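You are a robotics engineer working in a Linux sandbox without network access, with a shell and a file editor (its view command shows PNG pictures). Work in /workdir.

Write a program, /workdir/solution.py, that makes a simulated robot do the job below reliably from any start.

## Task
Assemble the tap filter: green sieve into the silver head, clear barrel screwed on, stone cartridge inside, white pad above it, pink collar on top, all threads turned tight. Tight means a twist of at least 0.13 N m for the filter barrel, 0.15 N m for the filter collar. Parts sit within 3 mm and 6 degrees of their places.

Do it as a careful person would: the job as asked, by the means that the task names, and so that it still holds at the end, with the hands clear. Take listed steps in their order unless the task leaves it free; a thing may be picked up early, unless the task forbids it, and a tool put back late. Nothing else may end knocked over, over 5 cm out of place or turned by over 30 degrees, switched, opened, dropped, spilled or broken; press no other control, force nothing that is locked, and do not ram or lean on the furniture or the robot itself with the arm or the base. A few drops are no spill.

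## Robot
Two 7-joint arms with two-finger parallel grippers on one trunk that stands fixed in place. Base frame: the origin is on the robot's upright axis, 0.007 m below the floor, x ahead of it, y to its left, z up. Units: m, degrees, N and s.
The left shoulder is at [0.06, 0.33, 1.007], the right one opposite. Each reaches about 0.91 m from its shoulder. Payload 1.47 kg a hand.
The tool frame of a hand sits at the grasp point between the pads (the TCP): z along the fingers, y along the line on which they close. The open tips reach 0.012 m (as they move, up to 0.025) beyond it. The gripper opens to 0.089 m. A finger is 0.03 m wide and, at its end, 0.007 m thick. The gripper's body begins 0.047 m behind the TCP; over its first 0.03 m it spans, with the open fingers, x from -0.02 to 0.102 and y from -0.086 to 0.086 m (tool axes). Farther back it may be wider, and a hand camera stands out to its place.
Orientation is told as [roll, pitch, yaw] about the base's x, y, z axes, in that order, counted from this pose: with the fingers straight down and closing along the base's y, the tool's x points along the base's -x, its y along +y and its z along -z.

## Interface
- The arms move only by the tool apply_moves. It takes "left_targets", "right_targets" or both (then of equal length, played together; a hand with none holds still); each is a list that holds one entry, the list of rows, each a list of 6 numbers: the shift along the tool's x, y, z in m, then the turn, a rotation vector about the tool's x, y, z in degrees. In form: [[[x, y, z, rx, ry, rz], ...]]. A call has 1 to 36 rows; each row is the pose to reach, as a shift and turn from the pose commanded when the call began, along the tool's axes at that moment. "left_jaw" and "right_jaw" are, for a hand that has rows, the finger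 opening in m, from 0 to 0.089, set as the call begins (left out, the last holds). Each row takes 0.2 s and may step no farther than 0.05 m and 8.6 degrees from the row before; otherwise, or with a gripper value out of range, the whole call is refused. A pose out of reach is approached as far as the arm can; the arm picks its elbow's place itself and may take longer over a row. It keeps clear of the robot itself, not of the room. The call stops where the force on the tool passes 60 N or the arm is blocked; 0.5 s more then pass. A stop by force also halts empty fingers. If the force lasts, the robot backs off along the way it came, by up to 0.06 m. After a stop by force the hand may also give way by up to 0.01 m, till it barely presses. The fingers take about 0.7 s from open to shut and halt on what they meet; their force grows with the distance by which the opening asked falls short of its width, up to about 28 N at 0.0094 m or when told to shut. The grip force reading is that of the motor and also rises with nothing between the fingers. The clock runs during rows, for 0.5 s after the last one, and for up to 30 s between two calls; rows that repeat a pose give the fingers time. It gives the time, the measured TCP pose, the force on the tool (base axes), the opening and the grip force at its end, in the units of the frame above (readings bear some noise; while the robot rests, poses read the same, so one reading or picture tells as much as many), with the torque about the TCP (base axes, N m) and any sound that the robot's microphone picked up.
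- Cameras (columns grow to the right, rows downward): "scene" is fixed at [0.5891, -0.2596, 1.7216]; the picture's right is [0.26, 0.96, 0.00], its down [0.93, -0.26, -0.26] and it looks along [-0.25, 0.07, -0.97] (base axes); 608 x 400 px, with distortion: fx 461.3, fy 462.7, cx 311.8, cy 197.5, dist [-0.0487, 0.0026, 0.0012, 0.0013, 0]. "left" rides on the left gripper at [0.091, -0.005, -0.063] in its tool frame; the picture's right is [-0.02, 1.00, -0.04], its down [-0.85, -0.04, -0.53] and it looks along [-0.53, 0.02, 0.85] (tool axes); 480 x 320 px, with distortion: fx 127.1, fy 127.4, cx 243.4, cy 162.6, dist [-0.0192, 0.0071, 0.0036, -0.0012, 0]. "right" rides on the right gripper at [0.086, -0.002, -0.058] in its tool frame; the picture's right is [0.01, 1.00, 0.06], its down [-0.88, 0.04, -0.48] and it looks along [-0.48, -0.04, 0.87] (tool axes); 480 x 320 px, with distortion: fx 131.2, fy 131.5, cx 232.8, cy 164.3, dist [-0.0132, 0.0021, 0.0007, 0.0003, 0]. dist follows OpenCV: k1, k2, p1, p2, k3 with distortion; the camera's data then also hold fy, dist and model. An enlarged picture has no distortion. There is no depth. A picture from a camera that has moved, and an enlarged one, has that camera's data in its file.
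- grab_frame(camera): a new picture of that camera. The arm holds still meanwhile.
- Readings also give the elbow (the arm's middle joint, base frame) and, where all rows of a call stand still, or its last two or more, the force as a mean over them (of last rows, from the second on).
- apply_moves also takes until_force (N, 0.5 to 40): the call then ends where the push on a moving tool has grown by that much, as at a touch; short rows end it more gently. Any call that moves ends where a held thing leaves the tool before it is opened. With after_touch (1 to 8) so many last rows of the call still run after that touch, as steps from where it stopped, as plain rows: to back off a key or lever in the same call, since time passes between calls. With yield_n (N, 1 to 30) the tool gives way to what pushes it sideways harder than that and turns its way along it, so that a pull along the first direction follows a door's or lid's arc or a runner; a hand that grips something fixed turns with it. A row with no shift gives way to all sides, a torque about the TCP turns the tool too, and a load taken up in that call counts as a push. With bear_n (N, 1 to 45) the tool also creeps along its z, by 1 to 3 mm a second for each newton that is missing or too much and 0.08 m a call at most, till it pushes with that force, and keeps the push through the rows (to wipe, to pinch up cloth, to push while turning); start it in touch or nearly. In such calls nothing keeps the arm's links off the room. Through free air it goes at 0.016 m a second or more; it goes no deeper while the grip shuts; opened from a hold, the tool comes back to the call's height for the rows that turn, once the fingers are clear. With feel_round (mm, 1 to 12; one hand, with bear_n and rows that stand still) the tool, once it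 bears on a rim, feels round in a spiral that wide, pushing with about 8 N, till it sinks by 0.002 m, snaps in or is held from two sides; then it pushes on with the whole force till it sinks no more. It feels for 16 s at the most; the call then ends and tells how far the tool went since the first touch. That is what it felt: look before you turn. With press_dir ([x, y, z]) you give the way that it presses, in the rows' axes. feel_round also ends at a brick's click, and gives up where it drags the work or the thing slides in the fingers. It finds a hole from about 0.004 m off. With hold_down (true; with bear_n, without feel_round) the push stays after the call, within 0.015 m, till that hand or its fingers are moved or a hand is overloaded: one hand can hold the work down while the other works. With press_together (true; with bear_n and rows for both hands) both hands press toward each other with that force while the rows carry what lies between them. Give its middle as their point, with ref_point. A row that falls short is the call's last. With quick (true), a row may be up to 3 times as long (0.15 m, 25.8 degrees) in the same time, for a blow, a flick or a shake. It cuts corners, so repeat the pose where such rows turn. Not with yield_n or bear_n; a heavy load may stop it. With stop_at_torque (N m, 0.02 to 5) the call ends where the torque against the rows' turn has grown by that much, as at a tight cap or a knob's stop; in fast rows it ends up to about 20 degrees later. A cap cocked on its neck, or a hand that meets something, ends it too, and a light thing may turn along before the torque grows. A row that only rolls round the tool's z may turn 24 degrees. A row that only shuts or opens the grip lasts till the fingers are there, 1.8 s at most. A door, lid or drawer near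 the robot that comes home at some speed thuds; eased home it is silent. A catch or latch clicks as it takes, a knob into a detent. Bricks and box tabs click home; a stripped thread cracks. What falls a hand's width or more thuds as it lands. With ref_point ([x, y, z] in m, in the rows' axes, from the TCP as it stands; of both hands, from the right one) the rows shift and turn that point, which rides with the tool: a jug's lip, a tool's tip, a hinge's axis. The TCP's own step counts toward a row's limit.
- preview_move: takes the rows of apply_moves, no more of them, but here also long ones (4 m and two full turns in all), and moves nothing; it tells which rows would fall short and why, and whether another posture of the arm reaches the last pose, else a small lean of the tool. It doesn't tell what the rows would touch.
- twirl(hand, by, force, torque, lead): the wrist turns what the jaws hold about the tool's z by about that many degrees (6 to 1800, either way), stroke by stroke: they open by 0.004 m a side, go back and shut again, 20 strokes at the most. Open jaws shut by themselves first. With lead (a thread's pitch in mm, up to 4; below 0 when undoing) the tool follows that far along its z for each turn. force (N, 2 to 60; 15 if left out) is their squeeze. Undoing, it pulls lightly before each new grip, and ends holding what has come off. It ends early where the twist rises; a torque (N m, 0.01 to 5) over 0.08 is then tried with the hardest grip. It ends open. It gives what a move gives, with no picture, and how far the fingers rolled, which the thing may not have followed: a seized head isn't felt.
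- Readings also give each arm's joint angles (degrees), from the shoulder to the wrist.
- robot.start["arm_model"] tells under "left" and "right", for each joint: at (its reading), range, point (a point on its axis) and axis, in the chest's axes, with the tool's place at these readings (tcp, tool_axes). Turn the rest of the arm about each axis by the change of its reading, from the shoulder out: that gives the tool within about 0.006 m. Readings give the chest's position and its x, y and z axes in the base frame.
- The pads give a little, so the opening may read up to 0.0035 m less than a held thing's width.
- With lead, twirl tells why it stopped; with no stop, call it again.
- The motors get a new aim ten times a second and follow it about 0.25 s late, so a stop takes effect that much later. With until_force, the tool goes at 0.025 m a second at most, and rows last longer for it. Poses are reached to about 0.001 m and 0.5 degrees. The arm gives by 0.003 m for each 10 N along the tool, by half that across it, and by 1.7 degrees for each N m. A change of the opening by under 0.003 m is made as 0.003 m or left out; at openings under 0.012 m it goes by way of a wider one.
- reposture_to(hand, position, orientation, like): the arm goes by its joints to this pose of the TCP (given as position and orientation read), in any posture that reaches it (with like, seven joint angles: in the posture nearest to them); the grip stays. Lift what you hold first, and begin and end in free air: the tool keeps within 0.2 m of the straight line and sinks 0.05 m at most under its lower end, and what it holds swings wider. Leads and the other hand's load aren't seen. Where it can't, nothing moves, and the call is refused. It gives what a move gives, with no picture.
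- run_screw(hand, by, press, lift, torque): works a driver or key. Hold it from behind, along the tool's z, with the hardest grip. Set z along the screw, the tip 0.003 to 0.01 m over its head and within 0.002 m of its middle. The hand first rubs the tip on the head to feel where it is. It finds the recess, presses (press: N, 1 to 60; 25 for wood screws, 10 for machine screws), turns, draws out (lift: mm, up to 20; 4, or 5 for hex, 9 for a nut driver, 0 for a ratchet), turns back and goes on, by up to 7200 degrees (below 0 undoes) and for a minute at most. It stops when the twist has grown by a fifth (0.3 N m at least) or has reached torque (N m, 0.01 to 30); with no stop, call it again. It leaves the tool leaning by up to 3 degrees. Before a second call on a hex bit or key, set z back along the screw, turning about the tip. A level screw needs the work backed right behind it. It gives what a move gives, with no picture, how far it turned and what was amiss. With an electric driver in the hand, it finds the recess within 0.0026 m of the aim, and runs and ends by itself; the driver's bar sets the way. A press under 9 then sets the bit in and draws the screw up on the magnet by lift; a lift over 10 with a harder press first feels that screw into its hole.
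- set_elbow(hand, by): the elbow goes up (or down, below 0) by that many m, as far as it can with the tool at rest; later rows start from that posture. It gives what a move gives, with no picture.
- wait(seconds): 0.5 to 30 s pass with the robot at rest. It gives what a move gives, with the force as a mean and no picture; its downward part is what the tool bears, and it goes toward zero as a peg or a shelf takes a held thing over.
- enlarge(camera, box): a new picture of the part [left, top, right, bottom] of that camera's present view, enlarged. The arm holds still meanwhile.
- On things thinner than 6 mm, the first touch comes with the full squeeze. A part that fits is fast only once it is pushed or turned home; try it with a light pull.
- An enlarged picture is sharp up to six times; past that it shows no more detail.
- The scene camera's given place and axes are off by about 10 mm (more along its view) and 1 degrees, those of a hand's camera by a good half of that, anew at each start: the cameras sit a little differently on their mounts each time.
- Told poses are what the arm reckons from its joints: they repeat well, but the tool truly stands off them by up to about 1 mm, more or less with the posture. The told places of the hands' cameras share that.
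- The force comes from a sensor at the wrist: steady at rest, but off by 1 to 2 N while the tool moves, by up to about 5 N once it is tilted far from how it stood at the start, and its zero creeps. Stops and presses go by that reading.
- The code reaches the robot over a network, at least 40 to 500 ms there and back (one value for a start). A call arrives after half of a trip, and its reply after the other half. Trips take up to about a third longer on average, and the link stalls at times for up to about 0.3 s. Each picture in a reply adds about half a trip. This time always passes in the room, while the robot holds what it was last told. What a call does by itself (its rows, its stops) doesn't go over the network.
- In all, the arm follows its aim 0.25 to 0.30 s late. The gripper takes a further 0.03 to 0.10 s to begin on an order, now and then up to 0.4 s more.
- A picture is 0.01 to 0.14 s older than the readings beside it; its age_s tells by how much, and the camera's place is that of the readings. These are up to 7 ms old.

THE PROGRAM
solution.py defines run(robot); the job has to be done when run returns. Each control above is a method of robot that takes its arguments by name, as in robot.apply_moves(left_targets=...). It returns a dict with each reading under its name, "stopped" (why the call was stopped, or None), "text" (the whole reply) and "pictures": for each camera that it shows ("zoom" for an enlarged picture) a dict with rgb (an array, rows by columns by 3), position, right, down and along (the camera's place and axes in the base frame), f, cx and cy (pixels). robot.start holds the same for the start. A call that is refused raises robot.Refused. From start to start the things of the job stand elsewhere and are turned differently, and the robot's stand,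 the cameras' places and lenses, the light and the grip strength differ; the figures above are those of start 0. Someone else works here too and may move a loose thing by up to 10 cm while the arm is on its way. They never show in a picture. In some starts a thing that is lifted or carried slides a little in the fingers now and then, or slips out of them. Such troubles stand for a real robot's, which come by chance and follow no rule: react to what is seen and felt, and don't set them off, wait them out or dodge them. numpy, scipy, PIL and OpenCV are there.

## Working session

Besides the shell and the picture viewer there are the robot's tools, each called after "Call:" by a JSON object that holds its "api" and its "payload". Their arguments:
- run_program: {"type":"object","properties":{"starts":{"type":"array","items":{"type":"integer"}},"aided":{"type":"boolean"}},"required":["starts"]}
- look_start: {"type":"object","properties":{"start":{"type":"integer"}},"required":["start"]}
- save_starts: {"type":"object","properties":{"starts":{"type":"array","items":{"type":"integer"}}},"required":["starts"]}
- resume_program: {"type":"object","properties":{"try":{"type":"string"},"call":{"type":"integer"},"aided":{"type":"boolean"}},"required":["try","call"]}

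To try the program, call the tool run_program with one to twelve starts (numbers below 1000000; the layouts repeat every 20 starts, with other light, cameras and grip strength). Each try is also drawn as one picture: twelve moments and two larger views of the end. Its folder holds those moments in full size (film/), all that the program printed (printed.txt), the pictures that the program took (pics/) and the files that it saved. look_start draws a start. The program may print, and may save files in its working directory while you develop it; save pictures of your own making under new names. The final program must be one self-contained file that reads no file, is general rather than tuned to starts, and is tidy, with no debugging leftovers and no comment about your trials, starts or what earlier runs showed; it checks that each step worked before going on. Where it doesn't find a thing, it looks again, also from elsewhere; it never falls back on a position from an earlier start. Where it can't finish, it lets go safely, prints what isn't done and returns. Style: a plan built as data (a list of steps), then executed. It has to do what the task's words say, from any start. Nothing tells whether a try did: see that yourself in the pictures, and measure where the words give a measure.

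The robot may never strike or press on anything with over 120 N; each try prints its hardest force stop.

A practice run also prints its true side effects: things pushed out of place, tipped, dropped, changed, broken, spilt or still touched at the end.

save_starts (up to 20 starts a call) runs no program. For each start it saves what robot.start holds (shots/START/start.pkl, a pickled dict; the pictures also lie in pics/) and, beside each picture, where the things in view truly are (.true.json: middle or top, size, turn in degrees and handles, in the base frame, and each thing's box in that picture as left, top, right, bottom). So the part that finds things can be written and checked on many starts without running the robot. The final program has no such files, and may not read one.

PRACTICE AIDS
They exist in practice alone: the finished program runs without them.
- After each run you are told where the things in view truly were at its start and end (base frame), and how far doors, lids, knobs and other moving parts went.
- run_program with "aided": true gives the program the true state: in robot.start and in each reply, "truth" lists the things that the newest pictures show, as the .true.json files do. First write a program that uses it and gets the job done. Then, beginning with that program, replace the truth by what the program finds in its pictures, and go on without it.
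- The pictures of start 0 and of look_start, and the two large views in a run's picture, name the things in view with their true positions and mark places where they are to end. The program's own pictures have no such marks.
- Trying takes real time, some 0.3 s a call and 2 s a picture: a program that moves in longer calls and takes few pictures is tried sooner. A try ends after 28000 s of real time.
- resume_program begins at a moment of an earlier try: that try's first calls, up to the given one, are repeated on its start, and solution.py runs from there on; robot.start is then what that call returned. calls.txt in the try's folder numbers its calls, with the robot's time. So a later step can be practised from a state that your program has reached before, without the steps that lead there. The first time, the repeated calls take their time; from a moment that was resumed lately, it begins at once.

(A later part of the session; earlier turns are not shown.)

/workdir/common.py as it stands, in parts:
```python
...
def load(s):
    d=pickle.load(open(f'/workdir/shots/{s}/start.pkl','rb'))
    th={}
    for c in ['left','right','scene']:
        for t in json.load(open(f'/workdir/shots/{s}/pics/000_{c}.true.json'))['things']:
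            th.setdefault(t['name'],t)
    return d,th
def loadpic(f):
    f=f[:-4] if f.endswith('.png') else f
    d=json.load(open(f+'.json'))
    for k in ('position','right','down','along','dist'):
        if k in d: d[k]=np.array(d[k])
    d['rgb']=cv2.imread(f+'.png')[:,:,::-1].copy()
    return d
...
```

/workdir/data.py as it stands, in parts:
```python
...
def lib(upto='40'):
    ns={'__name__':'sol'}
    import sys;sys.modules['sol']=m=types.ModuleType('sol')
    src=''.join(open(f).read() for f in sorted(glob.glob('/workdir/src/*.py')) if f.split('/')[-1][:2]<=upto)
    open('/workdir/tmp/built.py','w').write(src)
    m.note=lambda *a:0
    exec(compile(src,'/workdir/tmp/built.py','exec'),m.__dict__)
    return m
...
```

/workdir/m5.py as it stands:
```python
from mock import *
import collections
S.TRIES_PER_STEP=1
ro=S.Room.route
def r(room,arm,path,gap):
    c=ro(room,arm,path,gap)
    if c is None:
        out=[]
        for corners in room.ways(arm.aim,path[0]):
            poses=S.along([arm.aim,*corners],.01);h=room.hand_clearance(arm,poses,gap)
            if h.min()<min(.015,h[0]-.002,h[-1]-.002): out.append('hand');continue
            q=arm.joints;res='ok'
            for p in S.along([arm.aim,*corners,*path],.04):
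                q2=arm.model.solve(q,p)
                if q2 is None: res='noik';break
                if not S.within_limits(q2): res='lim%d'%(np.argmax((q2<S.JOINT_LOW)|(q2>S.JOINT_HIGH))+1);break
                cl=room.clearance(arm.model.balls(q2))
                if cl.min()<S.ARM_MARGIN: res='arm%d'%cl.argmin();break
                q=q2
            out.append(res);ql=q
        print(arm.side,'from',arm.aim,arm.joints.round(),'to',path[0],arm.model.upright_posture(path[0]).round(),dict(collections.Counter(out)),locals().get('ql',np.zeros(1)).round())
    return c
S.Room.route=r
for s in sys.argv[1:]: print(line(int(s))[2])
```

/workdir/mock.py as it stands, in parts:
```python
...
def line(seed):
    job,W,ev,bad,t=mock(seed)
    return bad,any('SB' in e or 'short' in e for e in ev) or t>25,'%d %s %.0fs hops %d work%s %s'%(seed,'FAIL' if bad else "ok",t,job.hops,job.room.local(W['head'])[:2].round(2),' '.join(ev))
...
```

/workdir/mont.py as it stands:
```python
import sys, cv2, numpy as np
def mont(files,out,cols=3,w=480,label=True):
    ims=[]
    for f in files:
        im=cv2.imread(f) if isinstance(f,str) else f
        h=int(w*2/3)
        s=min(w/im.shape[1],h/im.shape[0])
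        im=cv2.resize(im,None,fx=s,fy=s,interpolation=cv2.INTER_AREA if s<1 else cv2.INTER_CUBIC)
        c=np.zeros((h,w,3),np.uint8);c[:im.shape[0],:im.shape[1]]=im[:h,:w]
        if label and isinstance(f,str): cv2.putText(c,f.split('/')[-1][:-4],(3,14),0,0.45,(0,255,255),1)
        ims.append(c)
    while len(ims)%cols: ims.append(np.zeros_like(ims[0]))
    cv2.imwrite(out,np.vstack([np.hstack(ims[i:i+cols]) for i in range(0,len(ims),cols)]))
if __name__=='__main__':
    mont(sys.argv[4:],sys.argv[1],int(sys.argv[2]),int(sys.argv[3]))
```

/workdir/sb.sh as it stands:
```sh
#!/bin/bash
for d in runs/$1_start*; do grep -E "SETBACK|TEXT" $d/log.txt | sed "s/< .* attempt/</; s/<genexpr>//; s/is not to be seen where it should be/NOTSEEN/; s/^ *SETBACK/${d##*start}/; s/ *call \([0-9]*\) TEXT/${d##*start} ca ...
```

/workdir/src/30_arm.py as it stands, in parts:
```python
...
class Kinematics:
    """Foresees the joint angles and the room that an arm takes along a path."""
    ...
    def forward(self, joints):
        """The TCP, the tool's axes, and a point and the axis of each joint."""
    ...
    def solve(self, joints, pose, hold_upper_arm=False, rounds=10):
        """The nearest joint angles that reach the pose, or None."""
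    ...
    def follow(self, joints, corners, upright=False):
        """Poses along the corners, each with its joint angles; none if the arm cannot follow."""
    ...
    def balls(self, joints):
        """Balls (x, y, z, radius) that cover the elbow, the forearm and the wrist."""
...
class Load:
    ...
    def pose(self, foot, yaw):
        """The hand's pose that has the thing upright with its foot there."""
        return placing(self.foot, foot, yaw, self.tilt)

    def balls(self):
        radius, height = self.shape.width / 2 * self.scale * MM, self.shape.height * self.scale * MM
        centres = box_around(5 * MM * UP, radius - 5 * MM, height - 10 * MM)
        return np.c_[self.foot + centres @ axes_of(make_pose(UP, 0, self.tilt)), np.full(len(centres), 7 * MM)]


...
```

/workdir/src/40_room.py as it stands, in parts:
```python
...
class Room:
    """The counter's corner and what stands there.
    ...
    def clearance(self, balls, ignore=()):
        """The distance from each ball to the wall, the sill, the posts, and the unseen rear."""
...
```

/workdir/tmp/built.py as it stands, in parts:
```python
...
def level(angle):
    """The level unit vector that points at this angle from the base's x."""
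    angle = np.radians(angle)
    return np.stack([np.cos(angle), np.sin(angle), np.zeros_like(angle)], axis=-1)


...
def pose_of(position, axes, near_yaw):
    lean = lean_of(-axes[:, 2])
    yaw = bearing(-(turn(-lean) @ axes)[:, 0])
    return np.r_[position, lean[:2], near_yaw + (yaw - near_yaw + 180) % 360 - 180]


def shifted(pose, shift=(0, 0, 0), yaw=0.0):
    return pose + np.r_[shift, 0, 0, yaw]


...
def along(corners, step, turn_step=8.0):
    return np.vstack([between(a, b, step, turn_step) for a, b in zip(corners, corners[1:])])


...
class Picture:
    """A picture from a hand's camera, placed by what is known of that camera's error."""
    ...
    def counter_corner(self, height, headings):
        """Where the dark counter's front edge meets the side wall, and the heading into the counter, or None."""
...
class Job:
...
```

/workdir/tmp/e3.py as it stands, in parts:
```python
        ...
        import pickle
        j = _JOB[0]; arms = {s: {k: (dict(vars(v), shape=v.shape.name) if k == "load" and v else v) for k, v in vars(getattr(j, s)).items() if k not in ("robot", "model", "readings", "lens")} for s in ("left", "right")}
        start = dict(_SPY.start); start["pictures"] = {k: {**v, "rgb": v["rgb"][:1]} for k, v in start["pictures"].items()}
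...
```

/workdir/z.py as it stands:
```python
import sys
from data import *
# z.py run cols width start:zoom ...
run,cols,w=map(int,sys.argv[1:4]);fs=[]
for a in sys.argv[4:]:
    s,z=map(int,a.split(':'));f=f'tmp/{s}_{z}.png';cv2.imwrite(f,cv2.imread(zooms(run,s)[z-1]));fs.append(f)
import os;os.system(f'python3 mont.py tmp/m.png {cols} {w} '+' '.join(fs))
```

Call:
{"api": "run_program", "payload": {"starts": [60,61,70,72,73,76,77,78], "aided": true}}

```text
start 60: the program crashed; ended at 131 s after 80 calls; force stops 0; side effects: none; picture: runs/039_start60/film.png
truly, at the start (base frame, m): filter head middle [0.377, -0.393, 0.77], turned -4.0 degrees; filter sieve middle [0.29, -0.438, 0.767], turned 91.0 degrees; stone cartridge middle [0.485, -0.142, 0.774], turned 43.0 degrees; filter pad middle [0.598, -0.332, 0.763], turned 31.0 degrees; filter barrel middle [0.403, -0.054, 0.784], turned -112.0 degrees; filter collar middle [0.34, -0.301, 0.77], turned -56.0 degrees; dial middle [0.615, -0.03, 0.805], turned to 0.0 degrees (shut 0.0, open 355.0); kitchen scale tare button middle [0.542, 0.041, 0.776], slid to -0.0 (shut 0.0, open 0.002); kitchen timer middle [0.615, -0.03, 0.774], turned -76.0 degrees; measuring jug middle [0.629, -0.194, 0.83], turned -115.0 degrees; kitchen scale middle [0.572, 0.138, 0.766], turned -50.0 degrees
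truly, at the end (base frame, m): filter head middle [0.377, -0.393, 0.77], turned -4.0 degrees; filter sieve middle [0.29, -0.438, 0.767], turned 91.0 degrees; stone cartridge middle [0.485, -0.142, 0.774], turned 43.0 degrees; filter pad middle [0.598, -0.332, 0.763], turned 31.0 degrees; filter barrel middle [0.403, -0.054, 0.784], turned -112.0 degrees; filter collar middle [0.34, -0.301, 0.77], turned -56.0 degrees; kitchen scale tare button middle [0.542, 0.041, 0.776], slid to -0.0 (shut 0.0, open 0.002); dial middle [0.615, -0.03, 0.805], turned to 0.0 degrees (shut 0.0, open 355.0); kitchen timer middle [0.615, -0.03, 0.774], turned -76.0 degrees; kitchen scale middle [0.572, 0.138, 0.766], turned -50.0 degrees; measuring jug middle [0.629, -0.194, 0.83], turned -115.0 degrees
truly, parts that move: dial turns from 0 (shut) to 355 (open) degrees: 0 at the start, 0 to 0 on the way, 0 at the end; kitchen scale tare button slides from 0 (shut) to 2 (open) mm: -0 at the start, -0 to -0 on the way, -0 at the end; food cupboard door turns from 0 (shut) to 88 (open) degrees: 0 at the start, 0 to 0 on the way, 0 at the end; top drawer slides from 0 (shut) to 380 (open) mm: 0 at the start, 0 to 0 on the way, 0 at the end; rice cooker heat dial turns from 210 (shut) to 0 (open) degrees: 210 at the start, 210 to 210 on the way, 210 at the end
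Traceback (most recent call last):
  File "solution.py", line 1453, in run
    _run(_SPY)
    ~~~~^^^^^^
  File "solution.py", line 1374, in run
    if not carry_out(job, step):
           ~~~~~~~~~^^^^^^^^^^^
  File "solution.py", line 1415, in carry_out
    ok = _carry(job, step)
  File "solution.py", line 1368, in carry_out
    return any(attempt(job, step, recover_first=tries > 0) for tries in range(TRIES_PER_STEP))
  File "solution.py", line 1368, in <genexpr>
    return any(attempt(job, step, recover_first=tries > 0) for tries in range(TRIES_PER_STEP))
               ~~~~~~~^^^^^^^^^^^^^^^^^^^^^^^^^^^^^^^^^^^^
  File "solution.py", line 1360, in attempt
    step.action(job, *step.arguments)
    ~~~~~~~~~~~^^^^^^^^^^^^^^^^^^^^^^
  File "solution.py", line 980, in redraw_room
    self.survey()
    ~~~~~~~~~~~^^
  File "solution.py", line 900, in survey
    raise Setback("not found standing on the counter: " + ", ".join(missing))
          ~~~~~~~^^^^^^^^^^^^^^^^^^^^^^^^^^^^^^^^^^^^^^^^^^^^^^^^^^^^^^^^^^^^
  File "solution.py", line 1428, in _si2
    pickle.dump(dict(start=start, readings={k: v for k, v in j.left.readings.items() if k != "pictures"}, arms=arms, room=vars(j.room), scale=j.scale, built=[p.name for p in j.built]), open("state%d.pkl" % _SPY.n, "wb"))
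    ~~~~~~~~~~~^^^^^^^^^^^^^^^^^^^^^^^^^^^^^^^^^^^^^^^^^^^^^^^^^^^^^^^^^^^^^^^^^^^^^^^^^^^^^^^^^^^^^^^^^^^^^^^^^^^^^^^^^^^^^^^^^^^^^^^^^^^^^^^^^^^^^^^^^^^^^^^^^^^^^^^^^^^^^^^^^^^^^^^^^^^^^^^^^^^^^^^^^^^^^^^^^^^^^^^^^^^^^
_pickle.PicklingError: Can't pickle <class '<run_path>.Arm'>: import of module '<run_path>' failed

start 61: the program ran to its end; ended at 935 s after 460 calls; force stops 0; side effects: none; picture: runs/039_start61/film.png
truly, at the start (base frame, m): filter head middle [0.651, -0.027, 0.77], turned 16.0 degrees; filter sieve middle [0.699, 0.114, 0.768], turned 161.0 degrees; stone cartridge middle [0.578, 0.128, 0.774], turned -36.0 degrees; filter pad middle [0.909, 0.144, 0.763], turned -138.0 degrees; filter barrel middle [0.672, -0.137, 0.785], turned 105.0 degrees; filter collar middle [0.471, 0.174, 0.771], turned -17.0 degrees; dial middle [0.639, 0.298, 0.806], turned to 0.0 degrees (shut 0.0, open 355.0); kitchen timer middle [0.639, 0.298, 0.775], turned -60.0 degrees; kitchen scale tare button middle [0.441, 0.435, 0.777], slid to -0.0 (shut 0.0, open 0.002); measuring jug middle [0.8, 0.254, 0.83], turned -32.0 degrees
truly, at the end (base frame, m): filter head middle [0.613, 0.044, 0.77], turned 87.0 degrees; filter sieve middle [0.613, 0.044, 0.772], turned -113.0 degrees; stone cartridge middle [0.612, 0.043, 0.799], turned -90.0 degrees; filter pad middle [0.612, 0.043, 0.822], turned 175.0 degrees; filter barrel middle [0.613, 0.044, 0.802], turned 174.0 degrees; filter collar middle [0.613, 0.044, 0.832], turned -147.0 degrees; kitchen scale tare button middle [0.441, 0.435, 0.777], slid to -0.0 (shut 0.0, open 0.002); kitchen scale middle [0.526, 0.492, 0.767], turned -89.0 degrees
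truly, parts that move: dial turns from 0 (shut) to 355 (open) degrees: 0 at the start, 0 to 0 on the way, 0 at the end; kitchen scale tare button slides from 0 (shut) to 2 (open) mm: -0 at the start, -0 to -0 on the way, -0 at the end; food cupboard door turns from 0 (shut) to 88 (open) degrees: 0 at the start, 0 to 0 on the way, 0 at the end; rice cooker heat dial turns from 210 (shut) to 0 (open) degrees: 210 at the start, 210 to 210 on the way, 210 at the end; top drawer slides from 0 (shut) to 380 (open) mm: 0 at the start, 0 to 0 on the way, 0 at the end; middle drawer slides from 0 (shut) to 380 (open) mm: 0 at the start, 0 to 0 on the way, 0 at the end
Setback while trying to lay the pad on the cartridge: the pad is not to be seen where it should be
The tap filter is assembled.

start 70: the program ran to its end; ended at 575 s after 362 calls; force stops 0; side effects: none; picture: runs/039_start70/film.png
truly, at the start (base frame, m): filter head middle [0.503, -0.077, 0.768], turned 68.0 degrees; filter sieve middle [0.475, -0.338, 0.766], turned -8.0 degrees; stone cartridge middle [0.472, -0.216, 0.772], turned -42.0 degrees; filter pad middle [0.335, -0.409, 0.761], turned 69.0 degrees; filter barrel middle [0.427, -0.037, 0.782], turned -16.0 degrees; filter collar middle [0.543, -0.258, 0.768], turned -50.0 degrees; kitchen scale tare button middle [0.594, 0.066, 0.775], slid to -0.0 (shut 0.0, open 0.002); kitchen scale middle [0.66, 0.144, 0.765], turned -73.0 degrees; measuring jug middle [0.662, -0.283, 0.828], turned -145.0 degrees; dial middle [0.704, -0.122, 0.803], turned to 0.0 degrees (shut 0.0, open 355.0); kitchen timer middle [0.704, -0.122, 0.773], turned -122.0 degrees; top drawer middle [0.529, 0.148, 0.625], slid to 0.0 (shut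 0.0, open 0.38)
truly, at the end (base frame, m): filter head middle [0.505, -0.076, 0.768], turned 105.0 degrees; filter sieve middle [0.504, -0.076, 0.769], turned 77.0 degrees; stone cartridge middle [0.504, -0.076, 0.796], turned 99.0 degrees; filter pad middle [0.505, -0.076, 0.817], turned -135.0 degrees; filter barrel middle [0.505, -0.076, 0.798], turned 116.0 degrees; filter collar middle [0.505, -0.076, 0.827], turned 104.0 degrees; measuring jug middle [0.662, -0.283, 0.828], turned -145.0 degrees
truly, parts that move: kitchen scale tare button slides from 0 (shut) to 2 (open) mm: -0 at the start, -0 to -0 on the way, -0 at the end; dial turns from 0 (shut) to 355 (open) degrees: 0 at the start, 0 to 0 on the way, 0 at the end; top drawer slides from 0 (shut) to 380 (open) mm: 0 at the start, 0 to 0 on the way, 0 at the end; food cupboard door turns from 0 (shut) to 88 (open) degrees: 0 at the start, 0 to 0 on the way, 0 at the end; rice cooker heat dial turns from 210 (shut) to 0 (open) degrees: 210 at the start, 210 to 210 on the way, 210 at the end; middle drawer slides from 0 (shut) to 380 (open) mm: 32.9 at the start, 32.9 to 32.9 on the way, 32.9 at the end
The tap filter is assembled.

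start 72: the program ran to its end; ended at 745 s after 343 calls; force stops 0; side effects: none; picture: runs/039_start72/film.png
truly, at the start (base frame, m): filter head middle [0.574, -0.226, 0.759], turned 112.0 degrees; filter sieve middle [0.407, -0.504, 0.756], turned 52.0 degrees; stone cartridge middle [0.561, -0.349, 0.763], turned 154.0 degrees; filter pad middle [0.492, -0.544, 0.752], turned -24.0 degrees; filter barrel middle [0.444, -0.424, 0.773], turned -114.0 degrees; filter collar middle [0.469, -0.347, 0.759], turned -129.0 degrees; kitchen scale tare button middle [0.708, -0.133, 0.766], slid to -0.0 (shut 0.0, open 0.002); kitchen scale middle [0.777, -0.057, 0.756], turned -75.0 degrees; measuring jug middle [0.684, -0.476, 0.819], turned -129.0 degrees; top drawer middle [0.583, -0.001, 0.616], slid to 0.0648 (shut 0.0, open 0.38); dial middle [0.749, -0.265, 0.794], turned to 0.0 degrees (shut 0.0, open 355.0)
truly, at the end (base frame, m): filter head middle [0.574, -0.223, 0.759], turned 174.0 degrees; filter sieve middle [0.574, -0.222, 0.76], turned 114.0 degrees; stone cartridge middle [0.575, -0.222, 0.786], turned -93.0 degrees; filter pad middle [0.575, -0.222, 0.808], turned 79.0 degrees; filter barrel middle [0.574, -0.223, 0.789], turned -124.0 degrees; filter collar middle [0.574, -0.223, 0.818], turned -55.0 degrees
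truly, parts that move: kitchen scale tare button slides from 0 (shut) to 2 (open) mm: -0 at the start, -0 to -0 on the way, -0 at the end; top drawer slides from 0 (shut) to 380 (open) mm: 64.8 at the start, 64.8 to 64.8 on the way, 64.8 at the end; dial turns from 0 (shut) to 355 (open) degrees: 0 at the start, 0 to 0 on the way, 0 at the end; food cupboard door turns from 0 (shut) to 88 (open) degrees: 0 at the start, 0 to 0 on the way, 0 at the end; rice cooker heat dial turns from 210 (shut) to 0 (open) degrees: 210 at the start, 210 to 210 on the way, 210 at the end
The tap filter is assembled.

start 73: the program ran to its end; ended at 786 s after 431 calls; force stops 0; side effects: none; picture: runs/039_start73/film.png
truly, at the start (base frame, m): filter head middle [0.626, -0.178, 0.761], turned -54.0 degrees; filter sieve middle [0.668, -0.04, 0.759], turned -113.0 degrees; stone cartridge middle [0.669, 0.114, 0.765], turned 105.0 degrees; filter pad middle [0.823, -0.303, 0.754], turned 64.0 degrees; filter barrel middle [0.549, -0.017, 0.776], turned 89.0 degrees; filter collar middle [0.615, -0.332, 0.761], turned -121.0 degrees; kitchen scale tare button middle [0.649, 0.242, 0.767], slid to -0.0 (shut 0.0, open 0.002); measuring jug middle [0.772, -0.072, 0.82], turned -106.0 degrees; kitchen scale middle [0.745, 0.277, 0.757], turned -102.0 degrees
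truly, at the end (base frame, m): filter head middle [0.584, -0.135, 0.761], turned 38.0 degrees; filter sieve middle [0.584, -0.136, 0.763], turned -27.0 degrees; stone cartridge middle [0.583, -0.135, 0.791], turned 178.0 degrees; filter pad middle [0.584, -0.136, 0.814], turned 99.0 degrees; filter barrel middle [0.584, -0.135, 0.793], turned -50.0 degrees; filter collar middle [0.584, -0.135, 0.825], turned -179.0 degrees
truly, parts that move: kitchen scale tare button slides from 0 (shut) to 2 (open) mm: -0 at the start, -0 to -0 on the way, -0 at the end; dial turns from 0 (shut) to 355 (open) degrees: 0 at the start, 0 to 0 on the way, 0 at the end; top drawer slides from 0 (shut) to 380 (open) mm: 0 at the start, 0 to 0 on the way, 0 at the end; middle drawer slides from 0 (shut) to 380 (open) mm: 41.7 at the start, 41.7 to 41.7 on the way, 41.7 at the end; food cupboard door turns from 0 (shut) to 88 (open) degrees: 0 at the start, 0 to 0 on the way, 0 at the end; rice cooker heat dial turns from 210 (shut) to 0 (open) degrees: 210 at the start, 210 to 210 on the way, 210 at the end
Setback while trying to put the sieve into the head: the sieve is not to be seen where it should be
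Setback while trying to put the cartridge into the barrel: the cartridge slipped out of the fingers
Setback while trying to screw the collar on: the collar slipped out of the fingers
The tap filter is assembled.

start 76: the program ran to its end; ended at 713 s after 365 calls; force stops 0; side effects: none; picture: runs/039_start76/film.png
truly, at the start (base frame, m): filter head middle [0.632, -0.051, 0.756], turned 129.0 degrees; filter sieve middle [0.7, -0.156, 0.754], turned -91.0 degrees; stone cartridge middle [0.721, -0.335, 0.76], turned -161.0 degrees; filter pad middle [0.674, -0.268, 0.749], turned -158.0 degrees; filter barrel middle [0.723, -0.042, 0.771], turned 50.0 degrees; filter collar middle [0.613, -0.217, 0.756], turned 89.0 degrees; kitchen scale tare button middle [0.749, 0.276, 0.762], slid to -0.0 (shut 0.0, open 0.002)
truly, at the end (base frame, m): filter head middle [0.625, -0.055, 0.756], turned 78.0 degrees; filter sieve middle [0.626, -0.055, 0.758], turned -133.0 degrees; stone cartridge middle [0.625, -0.056, 0.786], turned 117.0 degrees; filter pad middle [0.625, -0.055, 0.809], turned 100.0 degrees; filter barrel middle [0.625, -0.055, 0.788], turned -53.0 degrees; filter collar middle [0.625, -0.055, 0.82], turned -110.0 degrees
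truly, parts that move: kitchen scale tare button slides from 0 (shut) to 2 (open) mm: -0 at the start, -0 to -0 on the way, -0 at the end; dial turns from 0 (shut) to 355 (open) degrees: 0 at the start, 0 to 0 on the way, 0 at the end; top drawer slides from 0 (shut) to 380 (open) mm: 0 at the start, 0 to 0 on the way, 0 at the end; food cupboard door turns from 0 (shut) to 88 (open) degrees: 13.6 at the start, 13.6 to 13.6 on the way, 13.6 at the end; middle drawer slides from 0 (shut) to 380 (open) mm: 0 at the start, 0 to 0 on the way, 0 at the end; rice cooker heat dial turns from 210 (shut) to 0 (open) degrees: 210 at the start, 210 to 210 on the way, 210 at the end
Setback while trying to turn the barrel tight: the head has slid in the fingers
The tap filter is assembled.

start 77: the program crashed; ended at 462 s after 252 calls; force stops 0; side effects: none; picture: runs/039_start77/film.png
truly, at the start (base frame, m): filter head middle [0.462, -0.378, 0.759], turned 81.0 degrees; filter sieve middle [0.544, -0.606, 0.757], turned 36.0 degrees; stone cartridge middle [0.479, -0.131, 0.763], turned 57.0 degrees; filter pad middle [0.727, -0.627, 0.752], turned -108.0 degrees; filter barrel middle [0.467, -0.527, 0.774], turned -3.0 degrees; filter collar middle [0.499, -0.246, 0.76], turned -117.0 degrees; measuring jug middle [0.676, -0.426, 0.819], turned -50.0 degrees; kitchen scale tare button middle [0.684, -0.041, 0.765], slid to -0.0 (shut 0.0, open 0.002); dial middle [0.707, -0.19, 0.794], turned to 0.0 degrees (shut 0.0, open 355.0); kitchen timer middle [0.707, -0.19, 0.764], turned -154.0 degrees; kitchen scale middle [0.77, 0.014, 0.755], turned -90.0 degrees
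truly, at the end (base frame, m): filter head middle [0.462, -0.378, 0.759], turned 108.0 degrees; filter sieve middle [0.462, -0.379, 0.761], turned 75.0 degrees; stone cartridge middle [0.463, -0.379, 0.788], turned 60.0 degrees; filter pad middle [0.727, -0.627, 0.752], turned -108.0 degrees; filter barrel middle [0.462, -0.378, 0.791], turned -61.0 degrees; filter collar middle [0.499, -0.246, 0.76], turned -117.0 degrees; dial middle [0.707, -0.19, 0.794], turned to 0.0 degrees (shut 0.0, open 355.0); kitchen timer middle [0.707, -0.19, 0.764], turned -154.0 degrees; kitchen scale tare button middle [0.684, -0.041, 0.765], slid to -0.0 (shut 0.0, open 0.002); measuring jug middle [0.676, -0.426, 0.819], turned -50.0 degrees; kitchen scale middle [0.77, 0.014, 0.755], turned -90.0 degrees; top drawer middle [0.667, 0.039, 0.616], slid to 0.0 (shut 0.0, open 0.38); food cupboard door middle [0.38, -0.374, 0.463], turned to 0.0 degrees (shut 0.0, open 88.0)
truly, parts that move: kitchen scale tare button slides from 0 (shut) to 2 (open) mm: -0 at the start, -0 to -0 on the way, -0 at the end; dial turns from 0 (shut) to 355 (open) degrees: 0 at the start, 0 to 0 on the way, 0 at the end; top drawer slides from 0 (shut) to 380 (open) mm: 0 at the start, 0 to 0 on the way, 0 at the end; middle drawer slides from 0 (shut) to 380 (open) mm: 0 at the start, 0 to 0 on the way, 0 at the end; food cupboard door turns from 0 (shut) to 88 (open) degrees: 0 at the start, 0 to 0 on the way, 0 at the end; rice cooker heat dial turns from 210 (shut) to 0 (open) degrees: 210 at the start, 210 to 210 on the way, 210 at the end
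Traceback (most recent call last):
  File "solution.py", line 1453, in run
    _run(_SPY)
    ~~~~^^^^^^
  File "solution.py", line 1374, in run
    if not carry_out(job, step):
           ~~~~~~~~~^^^^^^^^^^^
  File "solution.py", line 1415, in carry_out
    ok = _carry(job, step)
  File "solution.py", line 1368, in carry_out
    return any(attempt(job, step, recover_first=tries > 0) for tries in range(TRIES_PER_STEP))
  File "solution.py", line 1368, in <genexpr>
    return any(attempt(job, step, recover_first=tries > 0) for tries in range(TRIES_PER_STEP))
               ~~~~~~~^^^^^^^^^^^^^^^^^^^^^^^^^^^^^^^^^^^^
  File "solution.py", line 1360, in attempt
    step.action(job, *step.arguments)
    ~~~~~~~~~~~^^^^^^^^^^^^^^^^^^^^^^
  File "solution.py", line 1167, in drop_in
    opening = self.bring_over(part, arm.yaws)
  File "solution.py", line 1149, in bring_over
    self.take(part)
    ~~~~~~~~~^^^^^^
  File "solution.py", line 1076, in take
    arm = self.lift(part)
  File "solution.py", line 1071, in lift
    raise Setback(f"neither hand can get at the {shape.name}")
          ~~~~~~~^^^^^^^^^^^^^^^^^^^^^^^^^^^^^^^^^^^^^^^^^^^^^
  File "solution.py", line 1428, in _si2
    pickle.dump(dict(start=start, readings={k: v for k, v in j.left.readings.items() if k != "pictures"}, arms=arms, room=vars(j.room), scale=j.scale, built=[p.name for p in j.built]), open("state%d.pkl" % _SPY.n, "wb"))
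    ~~~~~~~~~~~^^^^^^^^^^^^^^^^^^^^^^^^^^^^^^^^^^^^^^^^^^^^^^^^^^^^^^^^^^^^^^^^^^^^^^^^^^^^^^^^^^^^^^^^^^^^^^^^^^^^^^^^^^^^^^^^^^^^^^^^^^^^^^^^^^^^^^^^^^^^^^^^^^^^^^^^^^^^^^^^^^^^^^^^^^^^^^^^^^^^^^^^^^^^^^^^^^^^^^^^^^^^^
_pickle.PicklingError: Can't pickle <class '<run_path>.Arm'>: import of module '<run_path>' failed

start 78: the program ran to its end; ended at 736 s after 391 calls; force stops 0; side effects: none; picture: runs/039_start78/film.png
truly, at the start (base frame, m): filter head middle [0.688, -0.073, 0.77], turned -30.0 degrees; filter sieve middle [0.59, 0.136, 0.768], turned -119.0 degrees; stone cartridge middle [0.683, -0.237, 0.774], turned 58.0 degrees; filter pad middle [0.786, -0.198, 0.763], turned -70.0 degrees; filter barrel middle [0.585, -0.032, 0.785], turned -44.0 degrees; filter collar middle [0.647, -0.14, 0.771], turned 6.0 degrees
truly, at the end (base frame, m): filter head middle [0.614, 0.055, 0.77], turned -117.0 degrees; filter sieve middle [0.614, 0.055, 0.772], turned 125.0 degrees; stone cartridge middle [0.614, 0.055, 0.799], turned -58.0 degrees; filter pad middle [0.614, 0.055, 0.821], turned 164.0 degrees; filter barrel middle [0.614, 0.055, 0.801], turned 177.0 degrees; filter collar middle [0.614, 0.055, 0.831], turned -156.0 degrees
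truly, parts that move: kitchen scale tare button slides from 0 (shut) to 2 (open) mm: -0 at the start, -0 to -0 on the way, -0 at the end; dial turns from 0 (shut) to 355 (open) degrees: 0 at the start, 0 to 0 on the way, 0 at the end; top drawer slides from 0 (shut) to 380 (open) mm: 49.9 at the start, 49.9 to 49.9 on the way, 49.9 at the end; middle drawer slides from 0 (shut) to 380 (open) mm: 0 at the start, 0 to 0 on the way, 0 at the end; food cupboard door turns from 0 (shut) to 88 (open) degrees: 15.6 at the start, 15.6 to 15.6 on the way, 15.6 at the end; rice cooker heat dial turns from 210 (shut) to 0 (open) degrees: 210 at the start, 210 to 210 on the way, 210 at the end
The tap filter is assembled.
```

```bash
cd /workdir; cat /tmp/bash_jobs.1000/8235f27f89f2/stdout | cut -c1-190; sed -i 's/("robot", "model", "readings", "lens")/("robot", "model", "readings", "lens", "partner")/' dev.py; ./sb.sh 039; cut -c1-150 runs/039_start60/log.txt; tail -8 runs/039_start77/log.txt | cut -c1-150
```

```text
1456 solution.py
0 ok 6s hops 45 work[0.17 0.29] hea:r20 sie:r30 SB[turn the collar tight: the left hand finds no free way]x1
20 ok 6s hops 42 work[0.17 0.29] hea:r20 sie:r30 SB[turn the collar tight: the left hand finds no free way]x1
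50 ok 5s hops 42 work[0.13 0.31] car:r20 SB[turn the collar tight: the left hand finds no free way]x1
52 FAIL 112s hops 55 work[0.1  0.28] sie:r30 car:r45 SB[put the cartridge into the barrel: the right hand finds no free way]x2
60 FAIL 1s hops 38 work[0.09 0.17] sie:r10 SB[screw the barrel on: the right hand finds no free way]x2
69 ok 63s hops 53 work[0.11 0.27] hea:r40 sie:r10 pad:r30
70 FAIL 7s hops 23 work[0.1  0.27] SB[turn the collar tight: the left hand finds no free way]x2
71 FAIL 8s hops 36 work[0.15 0.25] hea:r20 short@tighten SB[turn the collar tight: the left hand finds no free way]x2
75 ok 252s hops 53 work[0.08 0.41] sie:r20 car:r-20 col:r30 col:r20 col:r20 SB[screw the collar on: the collar cannot be taken from above]x1
76 FAIL 147s hops 6 work[0.12 0.31] bar:r10 car:r40 SB[put the cartridge into the barrel: the right hand finds no free way]x2
80 FAIL 8s hops 29 work[0.18 0.32] pad:r10 SB[turn the collar tight: the left hand finds no free way]x2
89 ok 8s hops 44 work[0.21 0.43] hea:r30 sie:r55 SB[put the sieve into the head: neither hand can get at the sieve]x1 car:r10
90 FAIL 7s hops 32 work[0.08 0.31] hea:r30 car:r-20 col:r30 SB[turn the collar tight: the left hand finds no free way]x2
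91 ok 5s hops 55 work[0.07 0.4 ] pad:r30 SB[turn the collar tight: the left hand finds no free way]x1
100 FAIL 11s hops 33 work[0.08 0.27] hea:r-20 SB[turn the barrel tight: the left hand finds no free way]x2
108 FAIL 8s hops 6 work[0.19 0.29] bar:r-30 SB[turn the barrel tight: the left hand finds no free way]x2
124 FAIL 4s hops 6 work[0.43 0.09] SB[stand the head where there is room: neither hand can get at the head]x2
128 ok 469s hops 49 work[0.08 0.29] hea:r30 sie:r20 sie:r20 sie:r20 sie:r10 SB[put the sieve into the head: the sieve cannot be taken from above]x1
131 FAIL 5s hops 50 work[0.1  0.43] sie:r30 col:r40 SB[turn the collar tight: the left hand finds no free way]x2
132 FAIL 198s hops 56 work[0.11 0.4 ] bar:r-30 pad:r50 pad:r20 pad:r20 pad:r20 pad:r20 pad:r20 SB[lay the pad on the cartridge: the pad cannot be taken from above]x2
135 ok 310s hops 83 work[0.08 0.31] sie:r30 sie:r20 sie:r20 SB[put the sieve into the head: the sieve cannot be taken from above]x1 pad:r-30
failed 12 of 140
60 call 80 zoom 27 not found standing on the counter: pad < redraw_room survey _si2
61 call 291 zoom 66 the pad NOTSEEN < lift pick glance sight _si2
73 call 62 zoom 26 the sieve NOTSEEN < pick _c close_on sight _si2
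73 call 209 zoom 56 the cartridge slipped out of the fingers < move _p play take_in _si2
73 call 305 zoom 80 the collar slipped out of the fingers < move _p play take_in _si2
76 call 158 zoom 38 the head has slid in the fingers < tighten check_load _si2
77 call 252 zoom 53 neither hand can get at the pad < drop_in bring_over take lift _si2
## call 0 t=0 cpu=0 find the counter
## call 7 t=19 cpu=1 find the parts
   walk right 6 [ 32. -42.   0. 152. -20.  27.  26.]
   walked [ 27. -28.   0. 123.   1.  86.  29.] [-0.51 -0.53  0.1 ]
   walk right 5 [ 27. -28.   0. 123.   1.  86.  29.]
   walked [  2. -35.   0. 128.   0.  88.   4.] [-0.12  0.18 -0.1 ]
   walk right 4 [ 11. -10.  31. 105.   6.  84.  43.]
   walked [ 42.  -8.   3. 106.   1.  83.  47.] [-0.39  0.16  0.  ]
   MAP tim[9. 2.] col[2. 1.] sie[ 4. -0.] car[3. 5.] pad[9. 0.] bar[2. 4.] hea[ 2. -0.] z0 -7.0 scale 0.970/1.003
## call 38 t=57 cpu=20 feel the counter's height
## call 41 t=78 cpu=20 calibrate the right camera
   calibrating on barrel
   camera [-3.34  2.33 -0.7  -0.09  0.42  0.6 ] 0.998 0.823 9
## call 59 t=102 cpu=21 measure where things stand
   walk right 13 [ 31.  -6.  10. 117.   1.  69.  92.]
   walked [  4. -37.   0. 128.   0.  90.   7.] [-0.38  0.2   0.07]
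   SETBACK call 80 zoom 27 not found standing on the counter: pad < <genexpr> attempt redraw_room survey _si2
   lined up [ 0.    0.3  -0.38  0.11 -0.01] [0.16 0.14 0.34] [ 0.13 -0.05]
   proud cartridge -0.273
   TRUE hea[0. 0. 0.] t0 sie[ 0. -1.  1.] t0 bar[0. 0. 0.] t0 car[ 1. -1.  1.] t0
## call 237 t=434 cpu=14 lay the pad on the cartridge
   calibrating on collar
   walk left 4 [ 29.  62.  38.  50. -34.  76.   6.]
   walked [45. 56.  2. 52. -2. 71. -6.] [-0.32 -0.47 -0.02]
   SETBACK call 252 zoom 53 neither hand can get at the pad < drop_in bring_over take lift _si2
```

```bash
cd /workdir && python3 z.py 39 4 380 60:10 60:13 60:14 60:16 60:19 60:22 61:65 61:66; grep -n "walk\|lined" runs/039_start{61,73}/log.txt | cut -c18-140 | head -50
```

```text
log.txt:21:   lined up [-0.06 -0.05 -0.25  0.14  0.33] [0.25 0.26 0.28] [ 0.03 -0.22]
log.txt:31:   lined up [ 0.29  0.01 -0.07  0.01  0.51] [0.08 0.49 0.38] [-0.05 -0.02]
log.txt:79:   lined up [-0.3   0.02 -0.02  0.05 -0.13] [-0.13 -0.1  -0.25] [ 0.05 -0.13]
log.txt:85:   walk left 4 [ 42.  63. -38.  73. -57.  13. 106.]
log.txt:86:   walked [ 21.  57.  -1.  71. -92.  31. 114.] [-0.22  0.55 -0.23]
log.txt:89:   walk left 16 [ 40.  22.   2. 131. -95.  54. 148.]
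log.txt:90:   walked [-44. -34.  -1. 126.  -1.  88.   1.] [-0.13  0.17 -0.03]
log.txt:92:   walk left 21 [-44. -34.  -1. 126.  -1.  88.   1.]
log.txt:93:   walked [ 22.  56.  -0.  64. -46.  41.  79.] [-0.05  0.82  0.72]
log.txt:96:   walk left 4 [ 22. -52. -38. 124. -30. 100.  35.]
log.txt:97:   walked [-43. -34.  -1. 126.  -1.  88.   1.] [-0.03 -0.13 -0.03]
log.txt:100:   lined up [-0.93 -0.09 -0.37 -0.16 -0.26] [0.27 0.02 0.28] [-0.01  0.2 ]
log.txt:108:   lined up [-0.66 -0.08 -0.27 -0.08  0.08] [-0.05 -0.24  0.08] [-0.06  0.13]
log.txt:21:   walk right 4 [-13.  28.  30. 109. -19.  48. -69.]
log.txt:22:   walked [ 13.  25.   1. 109.  -1.  46. -81.] [ 0.22 -0.52 -0.57]
log.txt:24:   lined up [ 0.29 -0.4  -0.57  0.   -0.  ] [ 0.39 -0.65  0.43] [ 0. -0.]
log.txt:32:   lined up [-0.34 -0.64 -0.54  0.29 -0.12] [-0.24  0.59  1.43] [-0.11  0.  ]
log.txt:69:   lined up [ 0.38 -0.39  0.53 -0.03 -0.2 ] [-0.72  0.54 -0.07] [-0.03 -0.2 ]
log.txt:79:   lined up [-0.37  0.02 -0.32 -0.    0.  ] [-0.34  0.25  0.53] [0. 0.]
log.txt:92:   walk right 5 [ -19.   39.   45.   92.  -31.   62. -114.]
log.txt:93:   walked [  14.   30.    2.   93.   -2.   56. -131.] [ 0.53 -0.35  0.23]
log.txt:95:   lined up [ 0.53  0.34  0.18 -0.19 -0.12] [-0.45 -0.39  0.03] [-0.19 -0.12]
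log.txt:129:   walk right 11 [ 44.  19. -25. 106.   9.  57.  24.]
log.txt:130:   walked [ 25. -34.  -0. 128.  -0.  87.   1.] [0.04 0.08 0.57]
```

View /workdir/tmp/m.png

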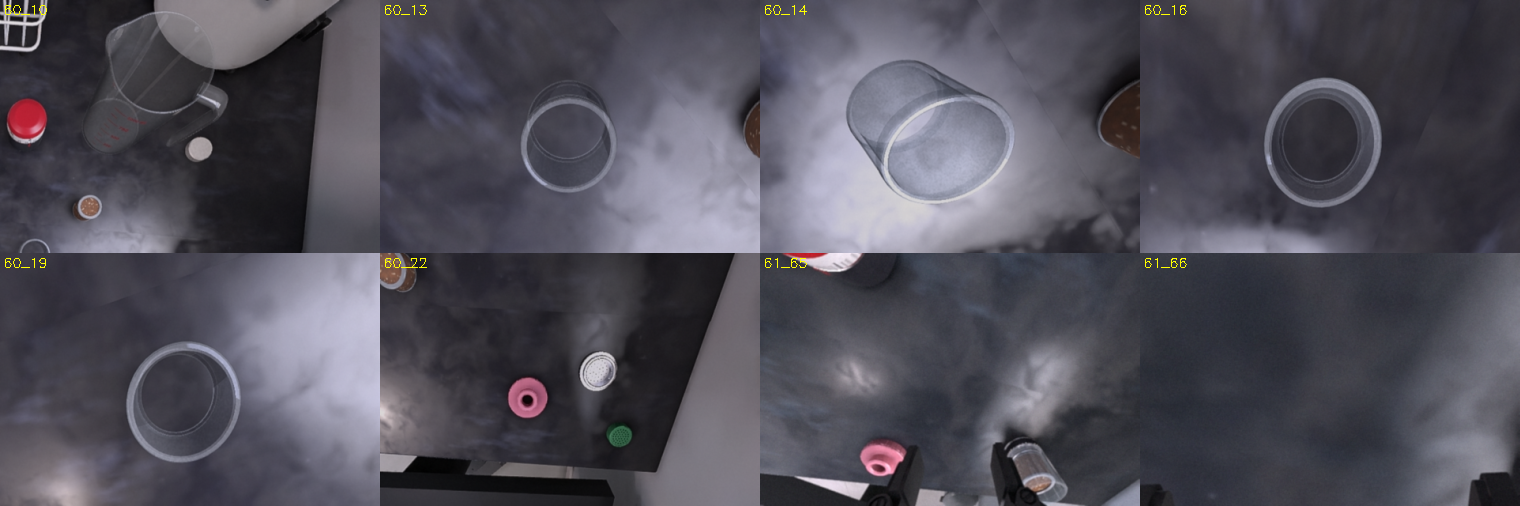

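```bash
cd /workdir && sed -n 82,102p runs/039_start61/log.txt | cut -c1-150; python3 z.py 39 4 380 60:23 60:24 60:25 60:26 61:63 61:64 61:73 61:74
```

```text
## call 233 t=479 cpu=17 lay the pad on the cartridge
   calibrating on collar
   camera [-0.03  6.87 -5.98  0.32  0.22 -0.54] 1.003 0.487 9
   walk left 4 [ 42.  63. -38.  73. -57.  13. 106.]
   walked [ 21.  57.  -1.  71. -92.  31. 114.] [-0.22  0.55 -0.23]
   pick pad left call 260 uv [0.41 0.18] yaw-easy 30 tilt 60 [ 21  57  -1  71 -92  31 114]
   pre [-0.12  0.65 -0.2 ] 0.991
   walk left 16 [ 40.  22.   2. 131. -95.  54. 148.]
   walked [-44. -34.  -1. 126.  -1.  88.   1.] [-0.13  0.17 -0.03]
   SETBACK call 291 zoom 66 the pad is not to be seen where it should be < lift pick glance sight _si2
   walk left 21 [-44. -34.  -1. 126.  -1.  88.   1.]
   walked [ 22.  56.  -0.  64. -46.  41.  79.] [-0.05  0.82  0.72]
   pick pad left call 326 uv [0.38 0.2 ] yaw-easy 40 tilt 40 [ 22  56   0  64 -46  41  79]
   pre [-0.14  0.65 -0.11] 0.996
   walk left 4 [ 22. -52. -38. 124. -30. 100.  35.]
   walked [-43. -34.  -1. 126.  -1.  88.   1.] [-0.03 -0.13 -0.03]
   pick pad right call 344 uv [0.16 0.35] yaw-easy 50 tilt 0 [ 43  60  -2  46   2  74 -51]
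   pre [ 0.08  0.6  -0.  ] 0.997
   lined up [-0.93 -0.09 -0.37 -0.16 -0.26] [0.27 0.02 0.28] [-0.01  0.2 ]
   proud pad -0.118
   TRUE hea[0. 0. 0.] t0 sie[ 1.  0. -0.] t0 bar[0. 0. 0.] t0 car[-1.  0.  0.] t0 pad[ 0.  0. -0.] t0
```

View /workdir/tmp/m.png

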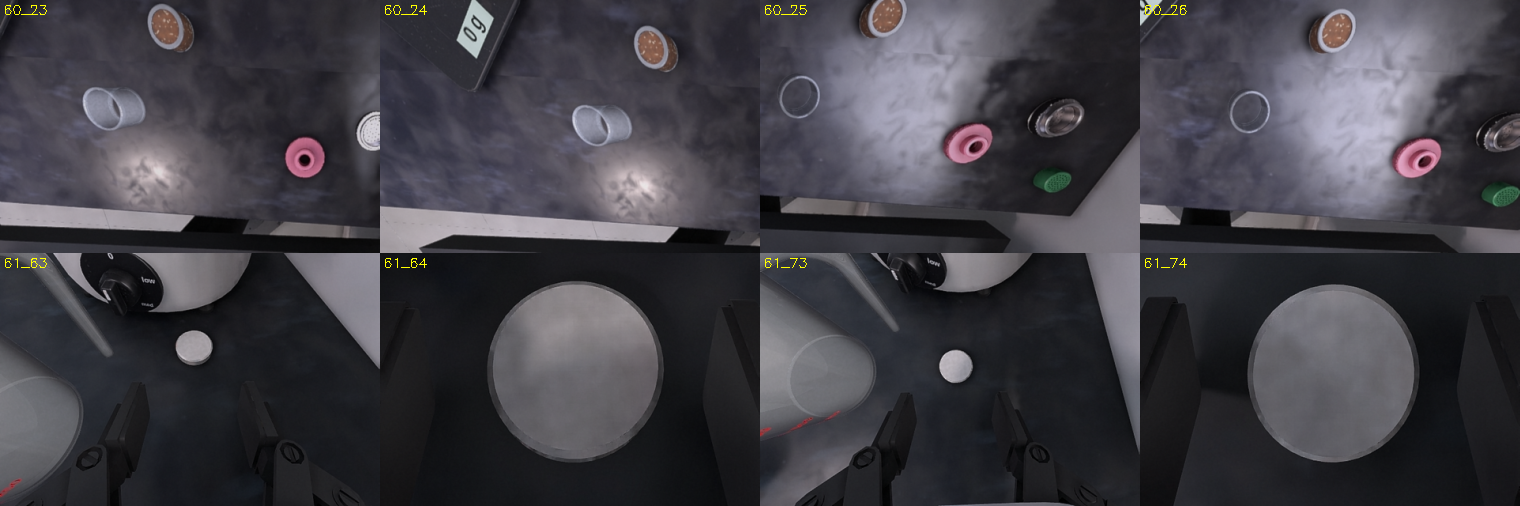

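```bash
cd /workdir && grep -B3 -A3 "leant" runs/033_start76/log.txt | grep pick | head -2; cat > m6.py <<'E'
from data import *
import pickle
S=lib('50');np.set_printoptions(precision=3,suppress=True,linewidth=200)
start=pickle.load(open('shots/16/start.pkl','rb'));job=S.Job(types.SimpleNamespace(start=start))
p=S.Picture(job.right,loadpic(sorted(glob.glob('runs/033_start76/pics/*_right.png'))[1]));room=S.Room(*p.counter_corner(.743,np.arange(-35.,55.)));room.doubt=0;room.seen_depth=1
l=[l for l in open('runs/033_start76/log.txt') if 'pick pad' in l][0];q=np.array(l.split('[')[-1].strip(' ]\n').split(),float)
m=job.right.model;tcp,tool,*_=m.forward(q);pose=S.pose_of(tcp,tool,250);print(q,pose,room.clearance(m.balls(q)))
q2=m.follow(q,[pose,S.shifted(pose,.06*S.level(pose[5]))])[-1][1];print(q2,room.clearance(m.balls(q2)))
E
python3 m6.py
python3 - <<'E'
s=open('/workdir/m5.py').read()
s=s.replace("for p in S.along([arm.aim,*corners,*path],.04):","for p in S.along([arm.aim]*6+[*corners,*path],.04,12):").replace("q2=arm.model.solve(q,p)","q2=arm.model.solve(q-np.clip(q,-10,10)*S.UPPER_ARM,p,True)").replace("                if not S.within","                if abs(q2-q).max()>35: res='jump%d'%(abs(q2-q).argmax()+1);break\n                if not S.within")
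s=s.replace("        print(arm.side,'from'","        LAST[:]=(arm.side,'from'").replace("ro=S.Room.route","ro=S.Room.route;LAST=[]").replace("print(line(int(s))[2])","print(line(int(s))[2]);print('  ',*LAST)")
open('/workdir/m5.py','w').write(s)
E
timeout 500 python3 m5.py 0 60 70 71 80 100 108 131
```

```text
   pick cartridge right call 190 uv [0.12 0.07] yaw-easy 89 tilt -35 [ 16  54  -3  59 -32  78 -66]
   pick cartridge right call 201 uv [0.18 0.18] yaw-easy 90 tilt 0 [  5  63  14  41 -13  77 -86]
[ 23.  27. -15. 113. -10.  25.  43.] [  0.656  -0.258   0.823  -7.993 -17.765 156.016] [0.154 0.196 0.116 0.151 0.142 0.077 0.101 0.025 0.091 0.076]
[ 30.187  19.688 -18.4   124.257 -15.26   22.183  51.017] [0.159 0.205 0.125 0.165 0.162 0.099 0.125 0.052 0.124 0.112]
0 FAIL 7s hops 27 work[0.17 0.29] hea:r20 sie:r30 SB[turn the collar tight: the left hand finds no free way]x1
   left from [  0.39   -0.135   0.905 -59.088 -10.419 280.   ] [-62. -27. 106. 133. 122.  51.  55.] to [  0.424   0.54    1.097   0.     -0.    210.   ] [-30. -11.   0. 108.  -0.  84.   0.] {'jump2': 105, 'hand': 22} [-55. -45.  96. 135. 127.  64.  65.]
60 FAIL 1s hops 38 work[0.09 0.17] sie:r10 SB[screw the barrel on: the right hand finds no free way]x1
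   left from [  0.39   -0.135   0.905 -59.088 -10.419 280.   ] [-62. -27. 106. 133. 122.  51.  55.] to [  0.424   0.54    1.097   0.     -0.    210.   ] [-30. -11.   0. 108.  -0.  84.   0.] {'jump2': 105, 'hand': 22} [-55. -45.  96. 135. 127.  64.  65.]
70 FAIL 4s hops 23 work[0.1  0.27] SB[turn the collar tight: the left hand finds no free way]x1
   left from [  0.367  -0.207   0.904 -59.088 -10.419 280.   ] [-56. -46. 104. 125. 131.  55.  69.] to [  0.424   0.54    1.096   0.     -0.    210.   ] [-30. -11.   0. 108.  -0.  83.  -0.] {'lim2': 109, 'hand': 18} [-56. -46. 104. 125. 131.  55.  69.]
71 FAIL 5s hops 36 work[0.15 0.25] hea:r20 short@tighten SB[turn the collar tight: the left hand finds no free way]x1
   left from [  0.429  -0.317   0.897 -59.088 -10.419 280.   ] [ 17.  64.  71.  86.  78. -20.  47.] to [  0.424   0.54    1.089   0.     -0.    210.   ] [-30. -11.   0. 109.  -0.  82.   0.] {'jump7': 108, 'hand': 19} [ 17.  64.  71.  86.  78. -20.  47.]
80 FAIL 6s hops 29 work[0.18 0.32] pad:r10 SB[turn the collar tight: the left hand finds no free way]x1
   left from [  0.401  -0.107   0.905 -59.088 -10.419 280.   ] [-66. -20. 108. 135. 118.  48.  51.] to [  0.424   0.54    1.097   0.     -0.    210.   ] [-30. -11.   0. 108.  -0.  84.   0.] {'jump2': 107, 'hand': 20} [-59. -34.  98. 136. 121.  59.  58.]
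100 FAIL 8s hops 33 work[0.08 0.27] hea:r-20 SB[turn the barrel tight: the left hand finds no free way]x1
   left from [  0.298  -0.152   0.905 -59.088 -10.419 280.   ] [-42. -15. 102. 138. 133.  34.  45.] to [  0.424   0.54    1.097   0.     -0.    210.   ] [-30. -11.   0. 108.  -0.  84.   0.] {'noik': 107, 'hand': 20} [-34. -37.  92. 141. 133.  49.  62.]
108 FAIL 5s hops 6 work[0.19 0.29] bar:r-30 SB[turn the barrel tight: the left hand finds no free way]x1
   left from [  0.525  -0.321   0.897 -54.378 -25.357 295.   ] [ 32.  57.  43.  77.  60. -14.  87.] to [  0.424   0.54    1.089   0.     -0.    210.   ] [-30. -11.   0. 109.  -0.  82.  -0.] {'jump7': 111, 'hand': 16} [ 32.  57.  43.  77.  60. -14.  87.]
131 FAIL 7s hops 46 work[0.1  0.43] sie:r30 col:r40 SB[turn the collar tight: the left hand finds no free way]x1
   left from [  0.416  -0.134   0.897 -59.088 -10.419 280.   ] [-73. -27. 114. 129. 120.  51.  54.] to [  0.424   0.54    1.089   0.     -0.    210.   ] [-30. -11.   0. 109.  -0.  82.   0.] {'lim2': 105, 'hand': 22} [-65. -38. 104. 131. 124.  60.  60.]
```

```bash
cd /workdir && sed -i "s/if 'pick pad' in l\]\[0\]/if 'call 201' in l][0]/" m6.py && python3 m6.py && cat > m7.py <<'E'
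from data import *
import pickle
S=lib('50');np.set_printoptions(precision=1,suppress=True,linewidth=200);R=[]
for f in glob.glob('runs/039_start*/plays.pkl'):
    model,P=pickle.load(open(f,'rb'));K={s:S.Kinematics(model[s],np.array([0,0,1.007])) for s in('left','right')}
    for side,q,a,poses,q1 in P:
        if abs(q1-q).max()<15: continue
        p=q
        for pose in poses: p=K[side].solve(p,pose,rounds=30) if p is not None else None
        if p is not None: R.append((side=='left',q[2],q1[2],p[2],abs(p-q1).max()))
R=np.array(R);print(len(R),np.percentile(R[:,4],[50,90,99,100]));print(R[np.argsort(-R[:,4])[:5]])
E
python3 m7.py
```

```text
[  5.  63.  14.  41. -13.  77. -86.] [  0.76   -0.204   0.844  -0.208  -0.083 280.424] [0.072 0.106 0.03  0.094 0.087 0.061 0.105 0.035 0.089 0.069]
[  0.72   64.722  13.685  37.778 -12.829  78.378 -91.153] [0.056 0.082 0.007 0.07  0.059 0.027 0.057 0.005 0.047 0.011]
463 [0.5 1.5 2.5 5.6]
[[  0.    1.   -4.5   0.8   5.6]
 [  0.    5.2 -35.8 -32.8   3. ]
 [  0.  -14.6 -10.4 -13.2   2.8]
 [  1.    0.8  -0.9  -3.4   2.5]
 [  1.    6.8 -37.9 -36.2   2.5]]
```

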